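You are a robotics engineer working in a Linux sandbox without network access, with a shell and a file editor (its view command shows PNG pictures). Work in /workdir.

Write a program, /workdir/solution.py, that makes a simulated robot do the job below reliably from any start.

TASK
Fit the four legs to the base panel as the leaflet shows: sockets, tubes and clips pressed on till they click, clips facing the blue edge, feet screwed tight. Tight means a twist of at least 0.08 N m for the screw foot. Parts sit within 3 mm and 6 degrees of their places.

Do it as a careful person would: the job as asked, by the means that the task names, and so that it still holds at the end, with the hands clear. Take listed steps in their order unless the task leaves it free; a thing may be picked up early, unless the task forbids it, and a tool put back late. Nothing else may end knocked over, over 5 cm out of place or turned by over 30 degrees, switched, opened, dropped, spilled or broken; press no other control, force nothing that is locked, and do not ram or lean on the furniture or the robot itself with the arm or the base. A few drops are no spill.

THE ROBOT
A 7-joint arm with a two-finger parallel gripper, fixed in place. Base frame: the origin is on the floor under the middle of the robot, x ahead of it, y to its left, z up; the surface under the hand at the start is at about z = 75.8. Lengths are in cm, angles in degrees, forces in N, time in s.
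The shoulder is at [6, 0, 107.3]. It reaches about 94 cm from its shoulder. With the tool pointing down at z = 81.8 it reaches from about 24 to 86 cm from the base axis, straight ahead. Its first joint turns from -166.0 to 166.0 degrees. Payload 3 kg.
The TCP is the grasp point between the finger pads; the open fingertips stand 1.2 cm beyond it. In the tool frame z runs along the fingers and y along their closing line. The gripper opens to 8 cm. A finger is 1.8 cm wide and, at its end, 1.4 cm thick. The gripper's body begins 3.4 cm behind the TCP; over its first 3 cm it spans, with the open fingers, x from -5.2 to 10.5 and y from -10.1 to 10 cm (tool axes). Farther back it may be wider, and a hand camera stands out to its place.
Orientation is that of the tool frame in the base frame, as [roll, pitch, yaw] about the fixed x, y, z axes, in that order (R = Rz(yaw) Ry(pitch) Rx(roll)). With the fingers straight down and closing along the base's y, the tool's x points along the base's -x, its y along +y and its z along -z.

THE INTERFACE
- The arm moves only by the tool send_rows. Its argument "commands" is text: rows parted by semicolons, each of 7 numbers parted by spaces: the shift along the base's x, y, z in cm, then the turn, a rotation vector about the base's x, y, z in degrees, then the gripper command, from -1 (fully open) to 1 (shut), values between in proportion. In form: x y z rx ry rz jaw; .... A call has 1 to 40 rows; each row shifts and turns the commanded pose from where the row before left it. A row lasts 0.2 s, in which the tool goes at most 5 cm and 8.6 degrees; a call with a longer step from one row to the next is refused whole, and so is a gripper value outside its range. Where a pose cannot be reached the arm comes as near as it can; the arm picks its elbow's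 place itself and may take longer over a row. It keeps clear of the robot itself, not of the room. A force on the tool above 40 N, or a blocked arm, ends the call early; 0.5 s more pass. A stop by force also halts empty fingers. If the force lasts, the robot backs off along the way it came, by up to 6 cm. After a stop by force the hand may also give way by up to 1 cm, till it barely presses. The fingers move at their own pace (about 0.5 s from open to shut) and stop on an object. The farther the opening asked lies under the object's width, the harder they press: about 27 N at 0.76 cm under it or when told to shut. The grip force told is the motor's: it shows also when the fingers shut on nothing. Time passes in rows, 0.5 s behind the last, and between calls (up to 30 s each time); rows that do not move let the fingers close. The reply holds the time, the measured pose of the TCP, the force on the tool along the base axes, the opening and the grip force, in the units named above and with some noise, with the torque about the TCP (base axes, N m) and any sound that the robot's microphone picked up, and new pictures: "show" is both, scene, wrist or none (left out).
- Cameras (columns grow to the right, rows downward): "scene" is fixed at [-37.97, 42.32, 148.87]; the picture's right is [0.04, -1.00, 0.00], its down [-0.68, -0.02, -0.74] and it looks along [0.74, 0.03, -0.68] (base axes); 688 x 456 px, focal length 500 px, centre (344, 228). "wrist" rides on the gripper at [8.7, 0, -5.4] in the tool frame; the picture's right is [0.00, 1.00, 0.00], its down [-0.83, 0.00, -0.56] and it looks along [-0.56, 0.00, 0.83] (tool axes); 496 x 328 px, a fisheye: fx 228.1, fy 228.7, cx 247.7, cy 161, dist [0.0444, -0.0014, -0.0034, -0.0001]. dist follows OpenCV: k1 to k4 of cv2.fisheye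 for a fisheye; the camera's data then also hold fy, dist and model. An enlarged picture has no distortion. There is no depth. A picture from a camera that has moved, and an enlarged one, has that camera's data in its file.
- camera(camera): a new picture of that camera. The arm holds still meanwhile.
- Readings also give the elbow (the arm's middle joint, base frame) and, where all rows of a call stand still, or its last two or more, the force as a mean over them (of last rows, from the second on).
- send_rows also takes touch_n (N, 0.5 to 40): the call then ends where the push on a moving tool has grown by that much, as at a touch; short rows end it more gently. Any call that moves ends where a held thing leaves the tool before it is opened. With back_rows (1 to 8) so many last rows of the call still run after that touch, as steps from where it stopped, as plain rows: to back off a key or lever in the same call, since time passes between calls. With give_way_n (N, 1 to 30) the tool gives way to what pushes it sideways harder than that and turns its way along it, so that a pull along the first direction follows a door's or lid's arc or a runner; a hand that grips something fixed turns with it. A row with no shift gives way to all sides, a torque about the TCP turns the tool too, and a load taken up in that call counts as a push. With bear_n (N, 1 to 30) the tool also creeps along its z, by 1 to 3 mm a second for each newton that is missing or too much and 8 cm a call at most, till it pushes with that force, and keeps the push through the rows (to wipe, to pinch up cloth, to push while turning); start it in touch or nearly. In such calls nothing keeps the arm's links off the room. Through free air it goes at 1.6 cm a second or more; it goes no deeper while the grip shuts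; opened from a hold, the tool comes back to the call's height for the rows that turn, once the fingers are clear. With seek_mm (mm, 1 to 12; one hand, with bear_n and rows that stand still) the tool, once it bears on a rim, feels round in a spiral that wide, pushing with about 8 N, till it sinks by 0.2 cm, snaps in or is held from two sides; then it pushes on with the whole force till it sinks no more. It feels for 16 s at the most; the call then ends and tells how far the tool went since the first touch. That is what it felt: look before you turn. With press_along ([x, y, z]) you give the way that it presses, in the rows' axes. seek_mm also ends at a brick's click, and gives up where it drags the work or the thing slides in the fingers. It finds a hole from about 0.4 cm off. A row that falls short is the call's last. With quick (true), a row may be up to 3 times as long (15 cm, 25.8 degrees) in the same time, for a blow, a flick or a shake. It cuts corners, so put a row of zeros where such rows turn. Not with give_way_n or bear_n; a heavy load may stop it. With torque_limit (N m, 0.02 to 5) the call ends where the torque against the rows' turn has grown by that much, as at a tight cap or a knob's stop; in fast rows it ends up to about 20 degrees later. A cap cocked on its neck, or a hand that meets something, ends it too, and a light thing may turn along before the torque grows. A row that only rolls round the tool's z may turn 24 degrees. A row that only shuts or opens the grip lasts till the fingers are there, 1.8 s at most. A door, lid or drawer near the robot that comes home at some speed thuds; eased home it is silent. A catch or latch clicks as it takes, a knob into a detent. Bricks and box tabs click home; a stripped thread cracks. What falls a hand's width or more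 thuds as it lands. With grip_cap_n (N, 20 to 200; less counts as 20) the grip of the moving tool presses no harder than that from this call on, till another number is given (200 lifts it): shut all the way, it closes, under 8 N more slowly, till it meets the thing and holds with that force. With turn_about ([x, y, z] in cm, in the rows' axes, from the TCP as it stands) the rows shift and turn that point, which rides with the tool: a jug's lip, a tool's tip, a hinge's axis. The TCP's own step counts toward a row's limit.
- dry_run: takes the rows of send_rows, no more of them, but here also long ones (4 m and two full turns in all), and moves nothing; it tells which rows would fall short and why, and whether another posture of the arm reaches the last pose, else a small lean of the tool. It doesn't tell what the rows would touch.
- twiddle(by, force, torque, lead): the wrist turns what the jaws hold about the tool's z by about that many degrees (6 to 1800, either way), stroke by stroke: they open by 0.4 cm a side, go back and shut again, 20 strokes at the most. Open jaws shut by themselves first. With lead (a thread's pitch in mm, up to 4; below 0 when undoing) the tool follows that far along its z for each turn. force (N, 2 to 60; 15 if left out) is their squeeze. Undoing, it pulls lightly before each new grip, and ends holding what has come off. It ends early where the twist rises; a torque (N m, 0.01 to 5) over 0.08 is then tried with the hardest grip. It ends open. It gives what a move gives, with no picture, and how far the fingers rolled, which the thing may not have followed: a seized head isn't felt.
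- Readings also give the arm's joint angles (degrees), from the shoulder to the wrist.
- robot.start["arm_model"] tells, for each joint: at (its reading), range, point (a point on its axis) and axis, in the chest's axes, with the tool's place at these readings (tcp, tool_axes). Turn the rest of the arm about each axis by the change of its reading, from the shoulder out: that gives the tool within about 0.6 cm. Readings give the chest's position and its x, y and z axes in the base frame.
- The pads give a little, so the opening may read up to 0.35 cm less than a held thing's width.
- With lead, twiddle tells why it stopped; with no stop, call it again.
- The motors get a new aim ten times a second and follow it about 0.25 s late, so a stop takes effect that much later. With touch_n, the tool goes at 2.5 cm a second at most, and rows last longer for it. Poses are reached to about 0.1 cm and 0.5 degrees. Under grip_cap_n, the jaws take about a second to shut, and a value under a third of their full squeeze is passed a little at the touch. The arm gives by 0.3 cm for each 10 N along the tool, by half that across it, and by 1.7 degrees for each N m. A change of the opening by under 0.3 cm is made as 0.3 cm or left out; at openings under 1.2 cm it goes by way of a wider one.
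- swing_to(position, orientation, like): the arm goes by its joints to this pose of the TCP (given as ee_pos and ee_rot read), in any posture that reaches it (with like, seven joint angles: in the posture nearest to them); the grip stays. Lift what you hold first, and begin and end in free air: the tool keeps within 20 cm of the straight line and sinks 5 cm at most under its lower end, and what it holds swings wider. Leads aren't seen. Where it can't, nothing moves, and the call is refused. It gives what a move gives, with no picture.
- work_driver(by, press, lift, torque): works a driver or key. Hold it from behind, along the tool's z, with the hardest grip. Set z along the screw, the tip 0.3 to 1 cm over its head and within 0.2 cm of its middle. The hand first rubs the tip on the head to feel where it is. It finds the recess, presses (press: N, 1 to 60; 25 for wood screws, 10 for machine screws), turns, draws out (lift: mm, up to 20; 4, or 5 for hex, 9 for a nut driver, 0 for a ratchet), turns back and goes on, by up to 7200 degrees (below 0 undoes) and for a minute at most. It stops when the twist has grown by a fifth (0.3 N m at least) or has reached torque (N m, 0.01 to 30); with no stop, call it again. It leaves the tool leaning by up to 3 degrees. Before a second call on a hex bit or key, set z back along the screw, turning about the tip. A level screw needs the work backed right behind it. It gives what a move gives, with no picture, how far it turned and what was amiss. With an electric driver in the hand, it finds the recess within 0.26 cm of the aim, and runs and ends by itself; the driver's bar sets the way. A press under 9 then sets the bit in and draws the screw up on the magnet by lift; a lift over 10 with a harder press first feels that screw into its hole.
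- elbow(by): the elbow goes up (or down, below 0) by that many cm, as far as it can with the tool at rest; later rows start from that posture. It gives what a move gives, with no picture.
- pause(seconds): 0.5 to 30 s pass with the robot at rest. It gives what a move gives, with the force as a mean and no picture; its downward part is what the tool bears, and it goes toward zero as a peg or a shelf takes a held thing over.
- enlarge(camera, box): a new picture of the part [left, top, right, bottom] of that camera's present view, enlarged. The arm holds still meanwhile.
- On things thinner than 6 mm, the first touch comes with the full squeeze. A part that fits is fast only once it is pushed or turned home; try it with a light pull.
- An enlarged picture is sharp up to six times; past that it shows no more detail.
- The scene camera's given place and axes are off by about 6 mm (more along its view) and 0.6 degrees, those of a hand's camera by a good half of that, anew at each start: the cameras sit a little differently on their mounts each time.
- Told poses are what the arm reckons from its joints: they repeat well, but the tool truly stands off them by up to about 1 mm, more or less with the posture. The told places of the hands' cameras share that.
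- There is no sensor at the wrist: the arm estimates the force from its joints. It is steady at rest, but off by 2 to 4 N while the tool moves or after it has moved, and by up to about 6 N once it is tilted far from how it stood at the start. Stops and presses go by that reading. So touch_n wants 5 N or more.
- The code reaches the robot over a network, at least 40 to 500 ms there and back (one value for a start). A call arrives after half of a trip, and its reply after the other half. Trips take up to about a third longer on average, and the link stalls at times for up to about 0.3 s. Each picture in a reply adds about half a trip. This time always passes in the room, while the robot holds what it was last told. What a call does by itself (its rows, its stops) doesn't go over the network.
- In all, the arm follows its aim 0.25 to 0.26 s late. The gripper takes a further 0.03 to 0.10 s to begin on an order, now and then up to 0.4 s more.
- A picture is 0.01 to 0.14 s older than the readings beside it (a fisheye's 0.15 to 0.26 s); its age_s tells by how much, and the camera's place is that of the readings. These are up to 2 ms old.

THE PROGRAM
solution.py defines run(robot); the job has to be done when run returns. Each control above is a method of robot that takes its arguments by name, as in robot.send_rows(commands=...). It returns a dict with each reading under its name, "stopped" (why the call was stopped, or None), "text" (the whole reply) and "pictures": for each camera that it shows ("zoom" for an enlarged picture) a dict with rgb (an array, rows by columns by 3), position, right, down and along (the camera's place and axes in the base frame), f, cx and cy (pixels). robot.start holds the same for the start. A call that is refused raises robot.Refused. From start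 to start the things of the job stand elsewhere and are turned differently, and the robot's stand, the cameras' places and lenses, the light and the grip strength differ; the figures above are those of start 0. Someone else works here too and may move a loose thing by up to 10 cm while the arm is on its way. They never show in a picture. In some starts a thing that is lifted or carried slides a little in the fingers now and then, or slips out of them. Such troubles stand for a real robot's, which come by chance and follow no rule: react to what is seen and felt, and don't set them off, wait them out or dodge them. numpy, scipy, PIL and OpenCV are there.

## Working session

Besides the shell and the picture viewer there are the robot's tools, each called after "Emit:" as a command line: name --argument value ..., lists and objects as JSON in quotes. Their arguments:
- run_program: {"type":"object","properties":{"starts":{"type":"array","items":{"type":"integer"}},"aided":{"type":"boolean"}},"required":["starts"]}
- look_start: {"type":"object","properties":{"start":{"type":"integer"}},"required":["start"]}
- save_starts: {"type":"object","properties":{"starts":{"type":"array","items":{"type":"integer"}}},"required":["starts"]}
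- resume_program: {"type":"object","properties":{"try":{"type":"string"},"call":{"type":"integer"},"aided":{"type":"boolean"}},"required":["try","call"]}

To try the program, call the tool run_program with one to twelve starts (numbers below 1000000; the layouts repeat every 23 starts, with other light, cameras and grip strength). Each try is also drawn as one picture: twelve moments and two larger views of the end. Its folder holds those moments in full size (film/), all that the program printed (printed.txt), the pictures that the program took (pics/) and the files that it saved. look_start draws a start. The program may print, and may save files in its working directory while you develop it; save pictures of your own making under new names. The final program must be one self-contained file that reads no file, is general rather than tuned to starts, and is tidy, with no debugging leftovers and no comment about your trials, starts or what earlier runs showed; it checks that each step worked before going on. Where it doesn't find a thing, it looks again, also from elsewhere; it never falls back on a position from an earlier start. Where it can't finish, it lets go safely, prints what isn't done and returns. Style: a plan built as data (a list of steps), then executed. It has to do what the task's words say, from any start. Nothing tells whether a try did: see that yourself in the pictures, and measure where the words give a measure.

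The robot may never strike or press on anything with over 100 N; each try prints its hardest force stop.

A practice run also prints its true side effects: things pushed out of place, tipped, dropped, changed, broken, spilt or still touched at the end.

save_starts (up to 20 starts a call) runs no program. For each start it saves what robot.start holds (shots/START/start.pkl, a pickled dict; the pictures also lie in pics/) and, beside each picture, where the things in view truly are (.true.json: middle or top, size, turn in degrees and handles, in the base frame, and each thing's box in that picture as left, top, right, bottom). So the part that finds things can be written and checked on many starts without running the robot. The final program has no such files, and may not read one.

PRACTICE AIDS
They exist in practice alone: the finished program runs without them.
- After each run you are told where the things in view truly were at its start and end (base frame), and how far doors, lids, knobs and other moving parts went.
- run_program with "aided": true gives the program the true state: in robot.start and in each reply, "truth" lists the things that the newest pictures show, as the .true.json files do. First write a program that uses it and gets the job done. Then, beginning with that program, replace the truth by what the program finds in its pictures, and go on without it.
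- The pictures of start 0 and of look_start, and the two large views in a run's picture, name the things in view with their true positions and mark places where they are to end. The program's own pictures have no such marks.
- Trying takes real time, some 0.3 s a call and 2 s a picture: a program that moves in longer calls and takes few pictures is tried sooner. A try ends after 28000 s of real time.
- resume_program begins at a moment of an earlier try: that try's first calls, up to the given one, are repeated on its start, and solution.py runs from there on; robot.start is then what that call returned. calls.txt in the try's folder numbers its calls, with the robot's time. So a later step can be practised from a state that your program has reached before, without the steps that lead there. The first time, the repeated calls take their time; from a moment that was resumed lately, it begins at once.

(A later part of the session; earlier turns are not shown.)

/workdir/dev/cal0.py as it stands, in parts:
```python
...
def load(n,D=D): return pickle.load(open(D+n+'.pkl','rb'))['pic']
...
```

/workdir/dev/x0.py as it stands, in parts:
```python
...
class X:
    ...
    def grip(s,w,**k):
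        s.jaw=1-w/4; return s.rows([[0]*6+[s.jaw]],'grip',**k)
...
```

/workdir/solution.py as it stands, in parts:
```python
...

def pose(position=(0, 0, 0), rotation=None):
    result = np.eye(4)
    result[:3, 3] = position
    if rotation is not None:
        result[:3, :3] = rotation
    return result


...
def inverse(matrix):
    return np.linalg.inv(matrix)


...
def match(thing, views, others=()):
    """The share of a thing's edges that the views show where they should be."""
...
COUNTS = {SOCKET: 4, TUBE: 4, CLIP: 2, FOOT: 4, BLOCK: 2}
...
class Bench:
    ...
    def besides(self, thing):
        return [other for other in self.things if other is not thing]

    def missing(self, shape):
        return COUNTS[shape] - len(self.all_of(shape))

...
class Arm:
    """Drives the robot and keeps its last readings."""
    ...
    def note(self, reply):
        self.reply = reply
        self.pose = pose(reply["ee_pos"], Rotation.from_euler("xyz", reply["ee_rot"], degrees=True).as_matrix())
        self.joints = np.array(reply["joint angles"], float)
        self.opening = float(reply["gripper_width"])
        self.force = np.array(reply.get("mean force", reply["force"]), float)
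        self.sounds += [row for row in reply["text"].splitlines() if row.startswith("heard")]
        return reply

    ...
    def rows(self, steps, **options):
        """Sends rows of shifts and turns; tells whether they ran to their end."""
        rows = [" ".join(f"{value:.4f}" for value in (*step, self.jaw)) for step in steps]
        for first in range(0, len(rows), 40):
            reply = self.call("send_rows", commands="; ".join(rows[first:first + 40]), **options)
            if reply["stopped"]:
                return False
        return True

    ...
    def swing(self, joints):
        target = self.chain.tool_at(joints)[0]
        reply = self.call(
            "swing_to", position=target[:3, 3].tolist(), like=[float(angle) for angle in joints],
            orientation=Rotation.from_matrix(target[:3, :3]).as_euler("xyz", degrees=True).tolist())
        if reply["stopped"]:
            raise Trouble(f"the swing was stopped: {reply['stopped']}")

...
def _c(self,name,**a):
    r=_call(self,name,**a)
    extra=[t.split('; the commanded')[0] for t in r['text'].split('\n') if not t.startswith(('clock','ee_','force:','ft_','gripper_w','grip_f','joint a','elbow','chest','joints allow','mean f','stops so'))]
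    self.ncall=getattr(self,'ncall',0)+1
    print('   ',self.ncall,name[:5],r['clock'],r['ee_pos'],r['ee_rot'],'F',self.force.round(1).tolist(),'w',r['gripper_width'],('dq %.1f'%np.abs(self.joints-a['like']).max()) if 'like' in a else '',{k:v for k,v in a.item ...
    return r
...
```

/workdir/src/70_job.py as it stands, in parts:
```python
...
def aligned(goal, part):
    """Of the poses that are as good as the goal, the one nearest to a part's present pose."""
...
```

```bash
    def find_mouth(self, tube):
        """Looks at a tube's ends and turns its frame so that the open one is on top."""
        others = self.bench.besides(tube)
        contrasts = {0.0: [], TUBE_LENGTH: []}
        ends = sorted(contrasts, key=lambda z: np.linalg.norm(apply(tube.pose, z * Z) - self.arm.chain.shoulder))
        for slant, z in itertools.product((50, 35), ends):
            point, outward = apply(tube.pose, z * Z), tube.pose[:3, 2] * (1 if z else -1)
            face = apply(tube.pose, rim(1.3, z)[:, :3]) + 0.4 * outward
            eyes = [(eye, cost + (angle_between(eye - point, outward) / 35) ** 2) for distance in (17, 24)
                    for eye, cost in eyes_over(point, distance, (0, 20, 35, 50, 65), slant, range(0, 360, 15))
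                    if angle_between(eye - point, outward) < 62 and hidden(face, eye, others).mean() < 0.2]
            view = self.arm.look(point, 7, eyes, self.bench.things)
            if view is None:
                continue
            self.see_again(tube, view)
            contrast = bore_contrast(tube, z, view, others)
            contrasts[z] += [] if contrast is None else [contrast]
            if max(contrasts[z], default=0) > 0.33 or sum(map(len, contrasts.values())) >= 3:
                break
        if not any(contrasts.values()):
            raise Trouble("the tube's ends are not to be seen")
        if max(contrasts[0.0], default=0.25) > max(contrasts[TUBE_LENGTH], default=0.25):
            tube.pose = turned_over(tube.pose)
        tube.ends_known = True

    def see_again(self, part, view):
        """Refines a part's pose from a close view."""
        others = self.bench.besides(part)
        again = fit(part, [view], others, (0.5, 0.5, 0.05, 0.4, 0.4, 8), spreads=(0.4, 0.2, 0.1, 0.05))
        if again.score < CONVINCING or np.linalg.norm(again.middle - part.middle) > 1.2:
            raise Trouble(f"the {part.shape.name} is not where it was")
        part.pose = again.pose

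    def see_load(self, view):
        """Measures how the held part sits in the hand."""
        arm, fits = self.arm, []
        slides = [np.eye(4)] + [shift(x, 0, z) @ turn(Y, angle) for x, z, angle in (
            (0.7, 0, 0), (-0.7, 0, 0), (0, 0.7, 0), (0, -0.7, 0), (0, 0, 12), (0, 0, -12))]
        for slide in slides:
            guess = replace(arm.load, pose=arm.pose @ slide @ arm.load.pose)
            fits.append(fit(guess, [view], (), IN_HAND, arm.pose, (0.4, 0.25, 0.15, 0.08, 0.04)))
            if fits[0].score > 0.7:
                break
        best = max(fits, key=lambda thing: thing.score + 0.04 * (thing is fits[0]))
        if best.score < 0.3:
            raise Trouble("the part is not to be made out in the hand")
        arm.load.pose = inverse(arm.pose) @ best.pose
        return best

    # ------------------------------------------------------------ taking and setting down

    def take(self, plan):
        """Grips a part after a last look at it."""
        arm, part = self.arm, plan.part
        self.last_place = part.middle
        arm.open_to(plan.opening)
        arm.come_to(plan.joints, between(plan.tool, plan.path[0], 3), self.bench.things)
        planned = part.pose
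        self.see_again(part, arm.picture(part.middle, 8 if part.shape is TUBE else 5.5))
        path = part.pose @ inverse(planned) @ np.array(plan.path)
        arm.settle_at(path[0], 0.1)
        for tool in path[1:]:
            if not arm.feel_along(tool, 0.5 if len(path) == 2 else 0.3):
                raise Trouble("something is in the fingers' way")
        arm.settle_at(path[-1], 0.1)
        arm.open_to(0)
        if not -0.6 < arm.opening - plan.grip.width < 0.3:
            raise Trouble(f"the fingers did not close on the {part.shape.name}")
        arm.load, arm.load_width = replace(part, pose=inverse(plan.grip.pose)), plan.grip.width
        self.bench.things.remove(part)

    def lift(self, height):
        if not self.arm.glide(moved(self.arm.pose, height * Z), pace=0.8):
            raise Trouble(f"the part did not come up: {self.arm.reply['stopped']}")

    def carry_over(self, goals, rise, costs=0.0):
        """Brings the held part over one of the goals; gives the plan for setting it down."""
        arm = self.arm
        grip = Grip(inverse(arm.load.pose), arm.load_width)
        for plan in itertools.islice(self.planner.plans(goals, [grip], self.bench.things, rise, costs), 6):
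            above = arm.chain.follow(plan.joints, between(plan.tool, moved(plan.tool, rise * Z), 4))
            if above is not None and arm.travel(above[-1], self.bench.things):
                arm.settle_at(moved(plan.tool, rise * Z), 0.15)
                return plan
        raise Trouble("there is no way to set the part down")

    def let_go(self, opening):
        """Opens the fingers; gives the part, now on the bench again."""
        arm = self.arm
        part, arm.load = replace(arm.load, pose=arm.pose @ arm.load.pose), None
        self.bench.things.append(part)
        self.last_place = part.middle
        arm.open_to(opening)
        return part

    def withdraw(self):
        if not self.arm.glide(self.arm.pose @ shift(z=-APPROACH), pace=1.0):
            raise Trouble(f"the hand did not come away: {self.arm.reply['stopped']}")

    def set_down(self, stages, costs=0.0):
        arm = self.arm
        spins = SPINS[arm.load.shape]
        goals = [replace(stage, pose=stage.pose @ turn(Z, spin)) for stage in stages for spin in spins]
        plan = self.carry_over(goals, LIFT, np.repeat(np.broadcast_to(costs, len(stages)), len(spins)))
        held = self.see_load(arm.picture(apply(arm.pose, arm.load.middle), 6.5))
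        tool = aligned(plan.part.pose, held) @ inverse(arm.load.pose)
        arm.settle_at(moved(tool, 1.0 * Z), 0.15)
        arm.feel_along(tool, 0.25)
        self.let_go(plan.opening)
        self.withdraw()

    def stages(self, part, spare_panel=False):
        """Free places to rest a part on, in all its ways of resting, with their costs."""
        bench = self.bench
        others = [thing for thing in bench.besides(part) if thing.shape is not WALLS]
        table = Grid(bench.panel.pose, (-13, 26), (-56, 57), 2).points(TABLE_Z + 1).reshape(-1, 3)
        room = np.minimum.reduce([thing.distance(table) for thing in others])
        reach = np.linalg.norm((table - self.arm.chain.shoulder)[:, :2], axis=1)
        dear = 0.4 * np.maximum(11 - room, 0) + ((reach - 60) / 12) ** 2 + np.linalg.norm(table - part.middle, axis=1) / 60
        spots = [] if spare_panel else [(apply(bench.panel.pose, (x, 0, 0)), 0.0) for x in (4, -4)]
        for index in np.argsort(dear):
            if len(spots) < 7 and room[index] > 4 and all(np.linalg.norm(table[index] - spot) > 8 for spot, _ in spots):
                spots.append((table[index] - Z, dear[index]))
        stages, costs = [], []
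        for (spot, cost), (poses, oddness) in itertools.product(spots, rests(part.shape)):
            if part.shape is TUBE and poses[0, 2, 2] > 0.5:
                continue
            for way in range(0, 360, 20) if len(poses) > 1 else [0]:
                stage = replace(part, pose=moved(turn(Z, way) @ poses[0], spot))
                points = apply(stage.pose, part.shape.skin)
                if gap_to(others, points[points[:, 2] > spot[2] + 0.9], enough=1) > 0.8:
                    stages.append(stage)
                    costs.append(cost + 40 * oddness + 2 * (abs(stage.pose[2, 2] - part.pose[2, 2]) > 0.3))
        return stages, np.array(costs)

    def is_pinned(self, part, things):
        """Whether lifting a part would upset another."""
        loose = [thing for thing in things if thing is not part and thing.shape in SEATS and not thing.fitted]
        points = apply(part.pose, part.shape.skin)
        return gap_to(loose, np.array([points + height * Z for height in (1, 2, 3)])) < min(gap_to(loose, points), 0.2) - 0.1

    def prepare(self, part, finals):
        """Makes a part easier to take: sets it down elsewhere, or moves a neighbour out of the way."""
        things = self.bench.things
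        way = not self.is_pinned(part, things) and self.planner.staging(part, finals, *self.stages(part), things)
        for other in sorted(self.loose(*SEATS), key=lambda other: np.linalg.norm(other.middle - part.middle))[1:4]:
            rest = self.bench.besides(other)
            if not way and np.linalg.norm(other.middle - part.middle) < 18 and not self.is_pinned(part, rest) and next(
                    self.planner.picks(part, GRIPS[part.shape], rest), None):
                stages, costs = self.stages(other, spare_panel=True)
                near = np.array([np.linalg.norm(stage.middle - part.middle) < 16 for stage in stages])
                way = self.planner.staging(other, GRIPS[other.shape], stages, costs + 20 * near, things)
        if way:
            self.take(way[0])
            self.lift(LIFT)
            self.set_down([way[1]])
        return bool(way)

    def loose(self, *shapes):
        return [thing for thing in self.bench.things if thing.shape in shapes and not thing.fitted]

    def fetch(self, goal, rise):
        """Takes a part in a grip with which it can be brought to a goal."""
        bench, shape = self.bench, goal.shape
        if not self.loose(shape):
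            bench.take_stock(self.sweep(CLOSE_SURVEY, 28, bench.things))
        finals = self.planner.fitting_grips(goal, bench.things, rise)
        for _ in range(8):
            parts = sorted(self.loose(shape), key=lambda part: (
                part.failures, shape is TUBE and not part.ends_known, np.linalg.norm(part.middle - goal.middle)))
            if not parts:
                raise Trouble(f"no {shape.name} is to be seen")
            plans = []
            for part in parts:
                if shape is TUBE and not part.ends_known and not plans:
                    self.last_place = part.middle
                    self.find_mouth(part)
                if (shape is not TUBE or part.ends_known) and not self.is_pinned(part, bench.things):
                    plans += itertools.islice(self.planner.picks(part, finals, bench.things), 1)
            if plans:
                plan = min(plans, key=lambda plan: plan.cost + 3 * plan.part.failures)
                plan.part.failures += 1
                self.take(plan)
                return self.lift(LIFT)
            if not any(self.prepare(part, finals) for part in parts):
                break
        raise Trouble(f"no {shape.name} can be gripped")

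    # ------------------------------------------------------------ fitting

    def seat_of(self, shape, leg):
        return Thing(shape, self.bench.panel.pose @ pose(LEG_PLACES[leg] + SEATS[shape].home * Z))

    def aim(self, goal, leg):
        """Looks at the held part and at its host; gives the tool's pose for home, and the host's shift."""
        arm, seat = self.arm, SEATS[goal.shape]
        host = self.legs[leg].get(seat.host) or Thing(HOLES, self.bench.panel.pose @ pose(LEG_PLACES[leg]))
        middle = apply(arm.pose, arm.load.middle)
        view = arm.picture(middle if goal.shape is TUBE else middle - 1.2 * Z, 8 if goal.shape is TUBE else 5.5)
        held = self.see_load(view)
        mouth = apply(host.pose, host.shape.bounds.half[2] * Z + host.shape.middle)
        offset = np.zeros(3)
        if view.shows(mouth):
            seen = fit(host, [view], [held], (0.12, 0.12, 0.02, 0.2, 0.2, 0.3), pose(mouth), (0.2, 0.1, 0.05))
            if seen.score > 0.3:
                mouth = apply(seen.pose @ inverse(host.pose), mouth)
        offset[:2] = (mouth - goal.middle)[:2] if goal.shape is not CLIP else (mouth - goal.pose[:3, 3])[:2]
        return aligned(goal.pose, held) @ inverse(arm.load.pose), offset

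    def insert(self, goal, leg):
        """Lowers the held part until it has entered its seat; gives the tool's pose for home."""
        arm, seat = self.arm, SEATS[goal.shape]
        for _ in range(3):
            home, offset = self.aim(goal, leg)
            home = moved(home, offset)
            arm.settle_at(moved(home, (seat.rise - 0.6) * Z), 0.05)
            arm.sounds.clear()
            self.unloaded = arm.force[2]
            arm.feel_along(moved(home, (seat.entered - 0.45) * Z), 0.3)
            if arm.pose[2, 3] - home[2, 3] < seat.entered:
                return home
            arm.settle_at(moved(home, seat.rise * Z), 0.15)
        raise Trouble(f"the {goal.shape.name} does not go in")

    def confirm(self, part, goal):
        """Looks at a part that was let go in its seat."""
        view = self.arm.picture(goal.middle, 8 if part.shape is TUBE else 5.5)
        seen = fit(replace(part, pose=aligned(goal.pose, part)), [view], self.bench.besides(part),
                   (0.2, 0.2, 0.1, 1.5, 1.5, 8))
        part.pose = seen.pose
        return seen

    def fit_part(self, shape, leg):
        arm, goal, seat = self.arm, self.seat_of(shape, leg), SEATS[shape]
        self.fetch(goal, seat.rise)
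        plan = self.carry_over([replace(goal, pose=goal.pose @ turn(Z, spin)) for spin in SPINS[shape]], seat.rise)
        home = self.insert(goal, leg)
        if shape is not FOOT:
            arm.press(home[2, 3] - 0.7, self.unloaded)
        part = self.let_go(plan.opening)
        self.withdraw()
        if shape is not FOOT:
            self.confirm(part, goal)
            if not arm.has_clicked():
                raise Trouble(f"the {shape.name} did not click")
        part.fitted = True
        self.legs[leg][shape] = part

    def screw_tight(self, leg):
        arm, foot, goal = self.arm, self.legs[leg][FOOT], self.seat_of(FOOT, leg)
        foot.pose = moved(goal.pose, (foot.middle - goal.middle))
        upright = [grip for grip in GRIPS[FOOT] if grip.kind == (0, 0)]
        plans = list(itertools.islice(self.planner.plans([foot], upright, self.bench.things), 12))
        if not plans:
            raise Trouble("the foot is out of reach")
        plan = min(plans, key=lambda plan: plan.cost + abs(plan.joints[6] - arm.joints[6]) / 90 + (plan.joints[6] / 90) ** 2)
        arm.open_to(7.0)
        arm.come_to(plan.joints, between(plan.tool, plan.path[0], 3), self.bench.things)
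        self.see_again(foot, arm.picture(foot.middle, 5.5))
        tool = moved(plan.tool, foot.middle - apply(plan.tool @ inverse(plan.grip.pose), FOOT.middle))
        if not arm.feel_along(tool):
            raise Trouble("something is in the fingers' way")
        arm.settle_at(tool)
        tight = False
        for _ in range(4):
            reply = arm.call("twiddle", by=720, force=15, torque=TIGHT, lead=THREAD_PITCH)
            if tight := "rose to the torque" in reply["text"]:
                break
        arm.open_to(7.0)
        self.withdraw()
        self.confirm(foot, goal)
        if not tight:
            raise Trouble("the foot did not come tight")

    # ------------------------------------------------------------ after trouble

    def recover(self):
        """Frees the hand and looks at the place where it last worked."""
        arm = self.arm
        if self.bench is None:
            return
        if arm.load:
            self.lift(2.0)
            self.set_down(*self.stages(replace(arm.load, pose=arm.pose @ arm.load.pose)))
        elif self.last_place is not None:
            if arm.opening < 0.5:
                self.last_place = arm.pose[:3, 3]
            if arm.body().gap(self.bench.things, arm.joints) < 1.5:
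                arm.open_to(max(arm.opening + 1.0, 4 * (1 - arm.jaw)))
                self.withdraw()
        arm.open_to(8)
        if self.last_place is not None:
            self.look_around(self.last_place)

    def park(self):
        point = apply(self.bench.panel.pose, (-3, 0, 0))
        self.arm.open_to(8)
        self.arm.look(point, 26, eyes_over(point, 42), self.bench.things)


# ---------------------------------------------------------------- the plan

@dataclass(frozen=True)
class Step:
    name: str
    action: Callable
    arguments: tuple = ()
    tries: int = 5


LEG_NAMES = ("rear left", "rear right", "front left", "front right")
FRONT_LEGS = (2, 3)


def build_plan():
    steps = [Step("find the panel", Job.find_panel), Step("survey the table", Job.survey)]
    for shape, legs in ((SOCKET, range(4)), (TUBE, range(4)), (CLIP, FRONT_LEGS)):
        steps += [Step(f"press on the {LEG_NAMES[leg]} {shape.name}", Job.fit_part, (shape, leg)) for leg in legs]
    for leg in range(4):
        steps += [Step(f"put in the {LEG_NAMES[leg]} foot", Job.fit_part, (FOOT, leg)),
                  Step(f"screw the {LEG_NAMES[leg]} foot tight", Job.screw_tight, (leg,))]
    return steps + [Step("take the hand away", Job.park)]


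def carry_out(job, step):
    for count in range(step.tries):
        try:
            if count:
                job.recover()
            step.action(job, *step.arguments)
            return True
        except Trouble as trouble:
            print(f"{step.name}: {trouble}")
    return False


def run(robot):
    job, steps = Job(robot), build_plan()
    for index, step in enumerate(steps):
        if not carry_out(job, step):
            print("Not done:", "; ".join(step.name for step in steps[index:]))
            return
    print("All four legs are fitted.")
E
sed -i 's/^from dataclasses import/from collections.abc import Callable\nfrom dataclasses import/' src/00_base.py
cat > dev/t_plan.py <<'E'
exec(open('/workdir/dev/lib.py').read())
class R:
    def __init__(s,n): s.start=start_of(n)
for n in map(int,sys.argv[1:]):
    job=Job(R(n)); things=layout_of(n); job.bench=b=Bench(things[0].pose); b.things+=things[2:]; pl=job.planner; ch=pl.chain
    out=[]; T0=time.time()
    for shape,legs in ((SOCKET,range(4)),(TUBE,range(4)),(CLIP,(2,3)),(FOOT,range(4))):
        for leg in legs:
            goal=job.seat_of(shape,leg); parts=job.loose(shape)
            if not parts: b.things.append(replace(goal,fitted=True)); continue
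            t0=time.time(); finals=pl.fitting_grips(goal,b.things,SEATS[shape].rise); tf=time.time()-t0
            p=min(parts,key=lambda t:np.linalg.norm(t.middle-goal.middle)); r=np.hypot(*(p.middle-ch.shoulder)[:2]); os_=[]
            for flip in ((0,1) if shape is TUBE and abs(p.pose[2,2])<.5 else (0,)):
                if flip: p.pose=turned_over(p.pose)
                t0=time.time(); k=None if job.is_pinned(p,b.things) else next(pl.picks(p,finals,b.things),None)
                if k: o='%s%.0f%s'%(shape.name[0],k.cost,'+shove' if len(k.path)>2 else '')+(str(k.grip.kind).replace(' ','') if shape is CLIP else '')
                else:
                    got=[]; job.take=lambda plan:got.append(plan); job.lift=lambda h:0; job.set_down=lambda s:got.append(s[0])
                    ok=job.prepare(p,finals)
                    o='%s[r%.0f %s]'%(shape.name[0].upper(),r,'NOPICK' if not ok else ('stage' if got[0].part is p else 'move '+got[0].part.shape.name)+' %.0f'%got[0].cost+('+shove' if len(got[0].path)>2 else '')+' @%d,%d'%tuple(apply(inverse(b.panel.pose),got[1].middle)[:2]))
                if time.time()-t0+tf>8: o+='~%d+%ds'%(tf,time.time()-t0)
                os_.append(o)
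            out.append('/'.join(os_)); p.pose=goal.pose; p.fitted=True
    print(n,' '.join(out),'%ds'%(time.time()-T0),flush=True)
E
export OMP_NUM_THREADS=1; (timeout 560 python dev/t_plan.py 0 4 5 7 8 1 2 3 6 10 > /tmp/a.txt 2>&1 & timeout 560 python dev/t_plan.py 9 11 13 14 16 12 15 17 18 19 > /tmp/b.txt 2>&1; wait); cat /tmp/a.txt /tmp/b.txt
```

```text
0 s0 s0 s0 s0 t4/t3 T[r85 stage 2 @4,0]~2+11s/T[r85 stage 3 @4,0]~2+10s t3/t2 t2/t2 c7(270,35,1.4) C[r77 stage 1 @-4,0] f0 f3 f4 f1 59s
4 s0 s0 s0 s0 t2/t2 T[r31 stage 6+shove @4,0]~4+22s/t8+shove t2/T[r48 stage 1 @4,0]~4+16s t2/t2 C[r66 stage 1 @4,0] C[r67 stage 1 @4,0]~1+7s f1 f0 f0 f0 85s
5 s0 s0 s0 s2 T[r85 stage 2 @4,0]~4+10s/T[r85 stage 2 @4,0]~4+14s t3/t2 T[r69 move foot 0 @-3,28]~4+4s/T[r69 move foot 0 @-3,28]~4+4s t7/t3 C[r87 stage 3 @-4,0] C[r74 stage 1 @-4,0] f0 f0 f0 f0 78s
7 s0 s0 s0 s1 t6+shove/t6+shove t3/t2 t3/t2 t10+shove/T[r29 stage 7+shove @4,0]~6+25s c8(90,35,1.4) c6(90,42,1.4) f0 f2 f0 f1 66s
8 s0 s0 s5 s0 t2/t3 t7/t8+shove t2/t8+shove t3/t2 c8(90,35,1.4) C[r76 stage 1 @-3,0] f0 f2 f1 f0 50s
1 s0 s0 s0 s0 t3/t3 T[r63 stage 1 @-4,0]~4+16s/t3 t2/t3 t4/t2 C[r64 stage 1 @4,0] c7(270,42,1.4) f0 f1 f0 f0 60s
2 s0 s0 s0 s0 t4/t2 t10+shove/T[r64 stage 1 @-4,0]~4+13s t2/t2 t3/t2 C[r70 stage 1 @4,0]~0+7s c5(90,50,0.7) f0 f0 f0 f0 59s
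3 s0 s0 s0 s0 T[r82 stage 4 @4,0]~4+17s/T[r82 stage 4 @4,0]~4+16s t2/t2 t3/t2 t2/t2 C[r70 stage 1 @-3,0]~1+7s C[r68 stage 1 @-3,0]~1+8s f0 f0 f0 f0 91s
9 s0 s0 s0 s1 t6/t2 t3/t5 t4/t2 T[r86 move foot 0 @-3,-54]/T[r86 move foot 0 @-3,-54] c6(270,42,1.4) C[r77 stage 1 @3,0]~0+8s f1 f2 f5 f1 43s
11 s0 s2 s0 s0 t2/t5 t0 t2/t6 t2/t2 C[r67 stage 1 @-3,0] c7(270,35,1.4) f0 f0 f0 f0 39s
13 s0 s0 s0 s0 t3/t6 T[r84 stage 4 @-4,0]~3+11s/T[r84 stage 4 @-4,0]~3+12s T[r88 stage 8 @-4,0]~4+11s/T[r88 stage 7 @-4,0]~4+9s t2/T[r72 stage 1 @-4,0]~4+14s C[r69 stage 1 @-4,0] c5(270,50,0.7) f0 f0 f0 f0 95s
14 s0 s1 s1 s0 t4/t2 t2/t2 t3/t2 T[r87 stage 4 @3,0]~4+12s/T[r87 stage 4 @4,0]~4+10s C[r66 stage 4 @3,0] C[r73 stage 2 @3,0]~0+7s f0 f1 f0 f0 71s
16 s0 s0 s0 s1 t5/t3 t2/t2 T[r85 stage 5 @-3,0]~4+10s/T[r85 stage 6 @-3,0]~4+10s t2/t2 c5(90,42,1.4) c8(270,35,1.4) f0 f0 f0 f0 61s
12 s0 s0 s0 s0 t7+shove/t7+shove t2/t2 T[r85 stage 2 @3,0]~5+11s/t3 t4/t2 c5(270,50,0.7) C[r70 stage 2 @3,0] f0 f1 f0 f0 56s
15 s0 s0 s0 s1 T[r76 stage 1 @4,0]~3+12s/t2 t5/t3 t7+shove/t6+shove T[r88 stage 2 @4,0]~5+10s/T[r88 stage 1 @4,0]~5+11s C[r69 stage 1 @-4,0]~0+7s C[r70 stage 1 @-4,0] f0 f0 f0 f0 82s
17 s0 s0 s0 s0 t6+shove/t7+shove t6/T[r36 stage 7 @3,0]~4+12s T[r55 stage 1 @3,0]~4+12s/t2 t3/t2 c8(180,35,2.8) C[r69 stage 1 @3,0]~0+8s f0 f0 f0 f0 69s
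```

```bash
cd /workdir; cat > dev/dbg.py <<'E'
# ---- development aids
import pickle, time, builtins, traceback
np.set_printoptions(precision=2, suppress=True, linewidth=200)
_log=open('log.txt','w'); _t0=time.time(); _S=dict(n=0,truth=None)
def log(*a): builtins.print(*[('%.2f'%x if isinstance(x,float) else x) for x in a],file=_log,flush=True)
def print(*a): builtins.print(*a); log('!!',*a)
_call=Arm.call
def _c(self,name,**a):
    _S['n']+=1
    try: return _call(self,name,**a)
    finally:
        r=self.reply
        extra=[t.split('; the commanded')[0] for t in r['text'].split('\n') if not t.startswith(('clock','ee_','force:','ft_','gripper_w','grip_f','joint a','elbow','chest','joints allow','mean f','stops so','truth'))]
        log('   ',_S['n'],name[:5],r['clock'],r['ee_pos'],r['ee_rot'],'F',self.force.round(1).tolist(),'w',r['gripper_width'],('dq %.1f'%np.abs(self.joints-a['like']).max()) if 'like' in a else '',{k:v for k,v in a.items() if k not in('commands','like','position','orientation')} or '','|'.join(extra)[:400])
Arm.call=_c
_pic=Arm.picture
def _p(self,point,radius):
    rob=self.robot
    class Spy:
        start=rob.start
        def enlarge(s,**k):
            r=rob.enlarge(**k); _S['truth']=r.get('truth'); return r
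    self.robot=Spy()
    try: v=_pic(self,point,radius)
    finally: self.robot=rob
    _S['n']+=1; v.n=_S['n']; job=_S.get('job')
    pickle.dump(dict(rgb=v.rgb,told=v.told,f=v.focal,c=v.centre,tool=v.tool,opening=v.opening,mount=self.mount,point=point,truth=_S['truth'],load=self.load and (self.load.shape.name,self.load.pose),things=job and job.bench and [(t.shape.name,t.pose,t.fitted) for t in job.bench.things]),open('v%04d.pkl'%v.n,'wb'))
    log('   ',v.n,'picture',np.round(point,1),radius)
    return v
Arm.picture=_p
def _tr(t):
    l=[x for x in _S['truth'] or [] if t.shape.name in x['name']]
    if not l: return ''
    x=min(l,key=lambda x:np.linalg.norm(x['centre']-t.middle)); return 'TRUE-est %s yaw %s tilt %s'%(np.array(x['centre'])-t.middle,x['yaw'],x['tilt'])
def _d(a,b):
    m=inverse(a)@b; return '%s %s'%(m[:3,3],np.degrees(Rotation.from_matrix(m[:3,:3]).as_rotvec()).round(1))
def _wrap(name,before=None,after=None):
    f=getattr(Job,name)
    def g(self,*a,**k):
        _S['job']=self; keep=before(self,*a) if before else None
        r=f(self,*a,**k)
        if after: after(self,r,keep,*a)
        return r
    setattr(Job,name,g)
def _stock(s): log('stock',[s.bench.missing(x) for x in COUNTS],' '.join('%s%.2f'%(t.shape.name[0],t.score) for t in s.bench.things if not t.fitted),'T',time.time()-_t0)
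_wrap('fit_part',lambda s,shape,leg:log('==',shape.name,leg,'T',time.time()-_t0))
_wrap('screw_tight',lambda s,leg:log('== screw',leg))
_wrap('survey',after=lambda s,r,k:(log('mount',s.arm.mount[:3,3]),_stock(s)))
_wrap('look_around',after=lambda s,r,k,p:_stock(s))
_wrap('recover',lambda s:log('recover'))
_wrap('take',lambda s,p:log('take',p.part.shape.name,p.part.middle,p.grip.kind,'cost',float(p.cost),'open',float(p.opening),'path',len(p.path)),lambda s,r,k,p:log('took w',s.arm.opening))
_wrap('set_down',lambda s,st,*a:log('set_down',st[0].middle,len(st)))
_wrap('see_again',lambda s,p,v:p.middle,lambda s,r,k,p,v:log('see_again',v.n,p.middle-k,'score',float(match(p,[v],s.bench.besides(p))),_tr(p)))
_wrap('see_load',lambda s,v:s.arm.load.pose,lambda s,r,k,v:log('see_load',v.n,'score',float(r.score),'tcp moved',_d(np.eye(4),s.arm.load.pose@inverse(k)),_tr(r)))
_wrap('aim',after=lambda s,r,k,g,leg:log('aim offset',r[1][:2]))
_wrap('confirm',after=lambda s,r,k,p,g:log('confirm',_S['n'],'score',float(r.score),'off',r.middle-g.middle,_d(aligned(g.pose,r),r.pose).split('] ')[1],_tr(replace(r,pose=aligned(g.pose,r))).replace('est','goal')))
_bc=bore_contrast
def bore_contrast(t,z,v,o):
    r=_bc(t,z,v,o); log('bore',v.n,z,r); return r
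_run=run
def run(robot):
    try: _run(robot)
    except Exception: log(traceback.format_exc()); raise
    finally: log('END T',time.time()-_t0,'calls',_S['n'])
E
cat > dev/mk <<'E'
#!/bin/bash
cd /workdir; for f in src/*.py; do cat $f; echo; echo; done | python -c "
import sys,re
s=re.sub(r'\n{4,}','\n\n\n',sys.stdin.read()).rstrip()+'\n'
open('solution.py','w').write(s)"
if [ "$1" != clean ]; then cat dev/dbg.py "$@" >> solution.py; fi; python -c "import ast;ast.parse(open('/workdir/solution.py').read())"
E
chmod +x dev/mk; dev/mk; python -m pyflakes solution.py 2>/dev/null | head
```

```text
(no output)
```

Emit:
run_program --starts '[1,11]' --aided true

```text
start 1: the program ran to its end; ended at 1253 s after 554 calls; force stops 0; side effects: none; picture: runs/013_start1/film.png
truly, at the start (base frame, cm): leg socket middle [41.3, 52.6, 75.9], turned 52.0 degrees; leg socket middle [41.1, -47.0, 75.9], turned 178.0 degrees; leg socket middle [43.3, 27.3, 75.9], turned -43.0 degrees; leg socket middle [71.8, -41.2, 75.9], turned -106.0 degrees; leg tube middle [69.7, 24.0, 75.6], turned 104.0 degrees; leg tube middle [68.5, -10.1, 75.6], turned 41.0 degrees; leg tube middle [56.1, 26.0, 75.6], turned 161.0 degrees; leg tube middle [51.3, -26.3, 75.6], turned -118.0 degrees; kickboard clip middle [69.7, 7.6, 75.2], turned -60.0 degrees; kickboard clip middle [62.8, -24.9, 75.2], turned 23.0 degrees; screw foot middle [50.1, 51.5, 76.6], turned 103.0 degrees; screw foot middle [34.1, -23.0, 76.6], turned 19.0 degrees; screw foot middle [58.7, 48.2, 76.6], turned 133.0 degrees; screw foot middle [55.3, -50.0, 76.6], turned 114.0 degrees; drilled block middle [47.5, 38.5, 75.6], turned -90.0 degrees
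truly, at the end (base frame, cm): leg socket middle [58.2, -15.0, 76.7], turned 0.0 degrees; leg socket middle [41.8, 15.0, 76.7], turned -90.0 degrees; leg socket middle [58.2, 15.0, 76.7], turned 90.0 degrees; leg socket middle [41.8, -15.0, 76.7], turned 180.0 degrees; leg tube middle [41.8, 15.0, 82.1], turned 60.0 degrees; leg tube middle [41.8, -15.0, 82.1], turned -70.0 degrees; leg tube middle [58.2, 15.0, 82.1], turned 69.0 degrees; leg tube middle [58.2, -15.0, 82.1], turned -70.0 degrees; kickboard clip middle [41.2, -15.0, 79.9], turned -89.0 degrees; kickboard clip middle [41.2, 15.0, 79.9], turned -89.0 degrees; screw foot middle [58.3, -15.0, 87.7], turned 78.0 degrees; screw foot middle [41.8, -15.1, 87.7], turned 60.0 degrees; screw foot middle [41.8, 15.0, 87.7], turned -3.0 degrees; screw foot middle [58.3, 15.0, 87.7], turned 167.0 degrees
press on the rear right socket: the socket is not where it was
All four legs are fitted.

start 11: the program ran to its end; ended at 578 s after 388 calls; force stops 1, the hardest at 42 N; side effects: ul tube0 is still touched; picture: runs/013_start11/film.png
truly, at the start (base frame, cm): leg socket middle [42.0, 57.1, 75.9], turned -170.0 degrees; leg socket middle [43.1, -19.0, 75.9], turned 111.0 degrees; leg socket middle [52.4, 32.6, 75.9], turned -51.0 degrees; leg socket middle [71.0, -43.3, 75.9], turned 124.0 degrees; leg tube middle [75.4, 39.6, 75.6], turned 177.0 degrees; leg tube middle [74.9, -25.4, 75.6], turned -127.0 degrees; leg tube middle [79.0, 31.3, 75.6], turned 172.0 degrees; leg tube middle [50.3, -17.1, 79.7], turned 164.0 degrees; kickboard clip middle [62.6, 35.5, 75.2], turned 87.0 degrees; kickboard clip middle [62.3, -21.1, 75.2], turned -92.0 degrees; screw foot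 middle [39.9, 32.4, 76.6], turned -159.0 degrees; screw foot middle [41.8, -42.2, 76.6], turned 125.0 degrees; screw foot middle [62.6, 54.7, 76.6], turned 29.0 degrees; screw foot middle [50.7, -43.5, 76.6], turned -89.0 degrees; drilled block middle [52.5, -33.5, 75.6], turned -90.0 degrees
truly, at the end (base frame, cm): leg socket middle [63.2, -10.3, 77.4], turned -180.0 degrees; leg socket middle [46.8, -10.0, 76.7], turned 0.0 degrees; leg socket middle [46.9, 20.2, 82.1], turned 62.0 degrees; leg tube middle [46.9, 20.1, 87.5], turned -78.0 degrees; leg tube middle [58.8, 5.2, 77.4], turned 6.0 degrees; leg tube middle [63.9, 20.2, 82.9], turned 90.0 degrees; leg tube middle [63.3, -11.0, 82.8], turned -146.0 degrees; kickboard clip middle [62.3, -21.1, 75.2], turned -92.0 degrees; screw foot middle [39.9, 32.4, 76.6], turned -159.0 degrees; screw foot middle [41.8, -42.2, 76.6], turned 125.0 degrees; screw foot middle [62.6, 54.7, 76.6], turned 29.0 degrees; screw foot middle [50.7, -43.5, 76.6], turned -89.0 degrees; drilled block middle [52.5, 43.5, 75.6], turned -90.0 degrees
press on the front left tube: the hand did not come away: stopped in row 8: the arm was blocked; the commanded pose is now the measured one
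press on the front left tube: the arm was stopped: stopped in row 2: the force on the tool passed its limit at 42 N (the readings are from after the stop); the commanded pose is now the measured one
press on the front left tube: the tube is not where it was
press on the front left tube: the tube does not go in
press on the front left tube: there is no way to set the part down
Not done: press on the front left tube; press on the front right tube; press on the front left clip; press on the front right clip; put in the rear left foot; screw the rear left foot tight; put in the rear right foot; screw the rear right foot tight; put in the front left foot; screw the front left foot tight; put in the front right foot; screw the front right foot tight; take the hand away
```

```bash
cd /workdir; grep -v '^    ' runs/013_start1/log.txt | cut -c1-175 | head -120
```

```text
mount [-0.02 -0.24  0.16]
stock [0, 0, 0, 0, 0] l0.66 b0.82 b0.78 t0.90 f0.87 f0.87 t0.86 f0.83 t0.83 f0.82 t0.79 c0.77 c0.76 s0.70 s0.69 s0.64 s0.64 T 89.20
== socket 0 T 89.20
take socket [43.27 27.26 75.89] (0, 0, 0) cost 0.23 open 6.10 path 2
see_again 52 [ 0.12 -0.07 -0.04] score 0.78 TRUE-est [-0.09  0.11  0.04] yaw -43.0 tilt 0
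took w 4.09
see_load 61 score 0.76 tcp moved [ 0.01  0.01 -0.02] [ 0.2 -0.7 -0.9] TRUE-est [-0.04  0.19  0.1 ] yaw 90.0 tilt 0
aim offset [-0.02 -0.07]
confirm 77 score 0.83 off [ 0.01 -0.07  0.08] [ 0.2 -0.8  0. ] TRUE-goal [-0.02  0.06  0.19] yaw 90.0 tilt 1
== socket 1 T 134.43
take socket [ 71.89 -41.4   75.89] (0, 0, 0) cost 0.23 open 6.10 path 2
!! press on the rear right socket: the socket is not where it was
recover
stock [0, 0, 0, 0, 0] l0.66 b0.82 b0.78 t0.90 f0.87 f0.87 t0.86 f0.83 t0.83 f0.82 t0.79 c0.77 c0.76 s0.70 s0.69 s0.62 T 148.26
== socket 1 T 148.26
take socket [41.33 52.59 75.93] (0, 0, 0) cost 0.23 open 6.10 path 2
see_again 95 [ 0.1   0.01 -0.06] score 0.85 TRUE-est [-0.13 -0.    0.03] yaw 52.0 tilt 0
took w 4.09
see_load 105 score 0.77 tcp moved [-0.05 -0.03  0.07] [ 0.6  0.1 -0.2] TRUE-est [0.03 0.11 0.17] yaw 0.0 tilt 1
aim offset [ 0.06 -0.07]
confirm 130 score 0.80 off [ 0.03 -0.06  0.06] [-0.2  0.  -0.2] TRUE-goal [0.01 0.06 0.19] yaw 0.0 tilt 1
== socket 2 T 198.03
take socket [ 41.04 -47.05  75.88] (0, 0, 0) cost 0.44 open 6.10 path 2
see_again 134 [-0.12 -0.05 -0.03] score 0.80 TRUE-est [0.18 0.1  0.05] yaw 178.0 tilt 0
took w 4.09
see_load 144 score 0.77 tcp moved [-0.05 -0.06 -0.02] [ 0.4 -0.1  0. ] TRUE-est [-0.16  0.17  0.12] yaw -90.0 tilt 0
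aim offset [ 0.06 -0.09]
confirm 161 score 0.81 off [ 0.08 -0.1  -0.  ] [-0.  -0.3 -0.1] TRUE-goal [-0.02  0.05  0.19] yaw -90.0 tilt 0
== socket 3 T 244.71
take socket [ 75.88 -36.99  75.92] (0, 15, 0) cost 0.67 open 6.10 path 2
see_again 168 [-0.18  0.06 -0.05] score 0.81 TRUE-est [0.   0.13 0.03] yaw -101.0 tilt 0
took w 4.09
see_load 178 score 0.77 tcp moved [-0.24 -0.03  0.03] [ 0.1 -0.1  0.2] TRUE-est [-0.02  0.09  0.2 ] yaw 180.0 tilt 0
aim offset [-0.04 -0.06]
confirm 191 score 0.80 off [-0.01 -0.1   0.01] [ 0.5 -0.8 -0.2] TRUE-goal [0.01 0.05 0.19] yaw 180.0 tilt 1
== tube 0 T 285.89
see_again 195 [-0.09 -0.08 -0.01] score 0.86 TRUE-est [0.08 0.17 0.16] yaw 161.0 tilt 90
bore 195 11.50 0.75
take tube [56.02 25.83 75.44] (9.2, 90, 0) cost 2.59 open 5.10 path 2
see_again 199 [ 0.11 -0.03  0.01] score 0.86 TRUE-est [-0.02  0.2   0.14] yaw 161.0 tilt 90
took w 3.04
see_load 209 score 0.65 tcp moved [ 0.03 -0.04 -0.  ] [ 0.  -0.1 -0.5] TRUE-est [ 0.03  0.23 -0.08] yaw 70.0 tilt 0
aim offset [ 0.04 -0.06]
confirm 221 score 0.79 off [ 0.01 -0.16  0.25] [-0.2 -1.   0. ] TRUE-goal [-0.02  0.06  0.24] yaw 69.0 tilt 0
== tube 1 T 330.75
see_again 226 [ 0.04 -0.04 -0.  ] score 0.74 TRUE-est [-0.07  0.13  0.12] yaw 41.0 tilt 90
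bore 226 0.00 0.14
see_again 230 [-0.03  0.03 -0.  ] score 0.77 TRUE-est [-0.04  0.1   0.12] yaw 41.0 tilt 90
bore 230 11.50 0.64
see_again 233 [-0.05 -0.02 -0.  ] score 0.78 TRUE-est [0.11 0.03 0.13] yaw -118.0 tilt 90
bore 233 11.50 0.53
take tube [ 51.19 -26.33  75.47] (9.2, 90, 0) cost 2.38 open 5.10 path 2
see_again 238 [-0.04 -0.02  0.  ] score 0.88 TRUE-est [0.14 0.05 0.12] yaw -118.0 tilt 90
took w 3.04
see_load 248 score 0.63 tcp moved [ 0.1  -0.01 -0.06] [-0.  -0.3 -0.4] TRUE-est [ 0.04  0.03 -0.06] yaw -70.0 tilt 1
aim offset [ 0.03 -0.05]
confirm 262 score 0.76 off [0.02 0.04 0.15] [ 0.2  1.1 -0. ] TRUE-goal [0.01 0.06 0.24] yaw -70.0 tilt 0
== tube 2 T 392.32
see_again 267 [ 0.01 -0.03 -0.01] score 0.88 TRUE-est [-0.16  0.18  0.15] yaw 104.0 tilt 90
bore 267 0.00 0.94
take tube [69.86 23.82 75.45] (9.2, 90, 0) cost 2.50 open 5.10 path 2
see_again 271 [-0.03 -0.05  0.  ] score 0.89 TRUE-est [-0.13  0.22  0.15] yaw 104.0 tilt 90
took w 3.04
see_load 283 score 0.61 tcp moved [ 0.   -0.03 -0.  ] [ 0.  -0.1  0. ] TRUE-est [-0.01  0.17 -0.05] yaw 60.0 tilt 0
aim offset [-0.06 -0.16]
confirm 293 score 0.76 off [-0.07 -0.21  0.22] [ 0.   0.4 -0. ] TRUE-goal [-0.02  0.05  0.24] yaw 60.0 tilt 0
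== tube 3 T 438.01
take tube [ 68.54 -10.2   75.48] (9.2, -90, 0.6) cost 1.17 open 5.10 path 2
see_again 299 [-0.06 -0.11  0.01] score 0.84 TRUE-est [0.02 0.22 0.12] yaw 41.0 tilt 90
took w 3.04
set_down [46.   -0.05 77.21] 1
see_load 310 score 0.80 tcp moved [-0.01 -0.03  0.01] [0.1 0.6 0.1] TRUE-est [0.11 0.15 0.02] yaw 1.0 tilt 91
take tube [46.02 -0.09 77.3 ] (9.2, 90, 0) cost 1.46 open 5.10 path 2
see_again 319 [0.22 0.19 0.  ] score 0.87 TRUE-est [-0.05  0.11  0.09] yaw 70.0 tilt 90
took w 2.99
see_load 329 score 0.62 tcp moved [ 0.03  0.01 -0.04] [-0.  -0.4  0.6] TRUE-est [ 0.05  0.09 -0.11] yaw -69.0 tilt 1
aim offset [-0.04 -0.11]
confirm 341 score 0.71 off [-0.05 -0.01  0.08] [ 0.2  1.5 -0. ] TRUE-goal [0.01 0.05 0.24] yaw -70.0 tilt 0
== clip 2 T 529.05
take clip [ 62.7  -24.99  75.16] (270, 42, 1.4) cost 7.02 open 5.47 path 2
see_again 347 [-0.06  0.04  0.  ] score 0.83 TRUE-est [0.17 0.04 0.04] yaw 23.0 tilt 0
took w 4.73
see_load 357 score 0.83 tcp moved [-0.01 -0.01  0.01] [-0.2 -1.2  0.2] TRUE-est [-0.2   0.07  0.08] yaw -90.0 tilt 0
aim offset [-0.01 -0.05]
confirm 370 score 0.80 off [-0.03 -0.1   0.04] [-0.3 -0.1  0.5] TRUE-goal [-0.14  0.05  0.24] yaw -89.0 tilt 0
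== clip 3 T 572.60
take clip [69.84  7.54 75.12] (0, 0, 0) cost 1.28 open 6.08 path 2
see_again 375 [-0.04 -0.1  -0.02] score 0.78 TRUE-est [-0.1   0.17  0.1 ] yaw -60.0 tilt 0
took w 4.09
set_down [54.   -0.06 76.86] 1
see_load 384 score 0.69 tcp moved [-0.05 -0.01  0.07] [ 0.  -0.4  0.2] TRUE-est [-0.03 -0.06  0.19] yaw -10.0 tilt 0
take clip [53.95 -0.06 76.87] (270, 50, 0.7) cost 4.28 open 6.77 path 2
see_again 393 [-0.08  0.01  0.01] score 0.86 TRUE-est [ 0.03 -0.05  0.11] yaw -10.0 tilt 0
took w 4.76
see_load 403 score 0.78 tcp moved [ 0.04 -0.02 -0.04] [-0.3 -0.9 -0. ] TRUE-est [-0.16  0.04  0.11] yaw -90.0 tilt 0
aim offset [-0.01 -0.01]
confirm 417 score 0.78 off [-0.03 -0.01  0.05] [-0.2 -0.2  0.5] TRUE-goal [-0.11  0.05  0.24] yaw -89.0 tilt 0
== foot 0 T 641.07
take foot [ 55.25 -50.09  76.56] (0, 0) cost 0.01 open 7.30 path 2
see_again 422 [ 0.02 -0.07 -0.05] score 0.80 TRUE-est [0.04 0.15 0.09] yaw 114.0 tilt 0
took w 5.28
see_load 434 score 0.69 tcp moved [ 0.01 -0.01 -0.09] [ 0.2  1.4 -0. ] TRUE-est [-0.11  0.2  -0.05] yaw 164.0 tilt 0
aim offset [ 0.15 -0.02]
== screw 0
see_again 443 [-0.03 -0.02 -0.06] score 0.79 TRUE-est [-0.03  0.19  0.05] yaw 164.0 tilt 0
confirm 452 score 0.79 off [ 0.12 -0.04  0.02] [ 0.   0.3 -0. ] TRUE-goal [0.08 0.06 0.17] yaw 167.0 tilt 0
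== foot 1 T 750.24
take foot [50.08 51.47 76.53] (0, 0) cost 0.00 open 7.30 path 2
see_again 457 [ 0.12 -0.03 -0.01] score 0.83 TRUE-est [-0.1   0.06  0.08] yaw 103.0 tilt 0
took w 5.25
see_load 467 score 0.62 tcp moved [ 0.1  -0.   -0.04] [ 0.1  1.  -0. ] TRUE-est [-0.02  0.18  0.07] yaw 73.0 tilt 1
aim offset [ 0.04 -0.05]
== screw 1
see_again 479 [ 0.03  0.02 -0.05] score 0.78 TRUE-est [-0.03  0.17  0.08] yaw 74.0 tilt 0
confirm 486 score 0.81 off [ 0.09 -0.06 -0.01] [-0.2  0.4 -0. ] TRUE-goal [0.11 0.06 0.17] yaw 78.0 tilt 0
== foot 2 T 862.49
take foot [58.74 48.1  76.5 ] (0, 0) cost 0.34 open 7.30 path 2
see_again 491 [ 0.05 -0.03 -0.02] score 0.80 TRUE-est [-0.09  0.12  0.12] yaw 133.0 tilt 0
took w 5.25
see_load 500 score 0.71 tcp moved [-0.08 -0.03  0.01] [-0.1 -1.1  0.1] TRUE-est [-0.09 -0.06  0.1 ] yaw -7.0 tilt 1
```

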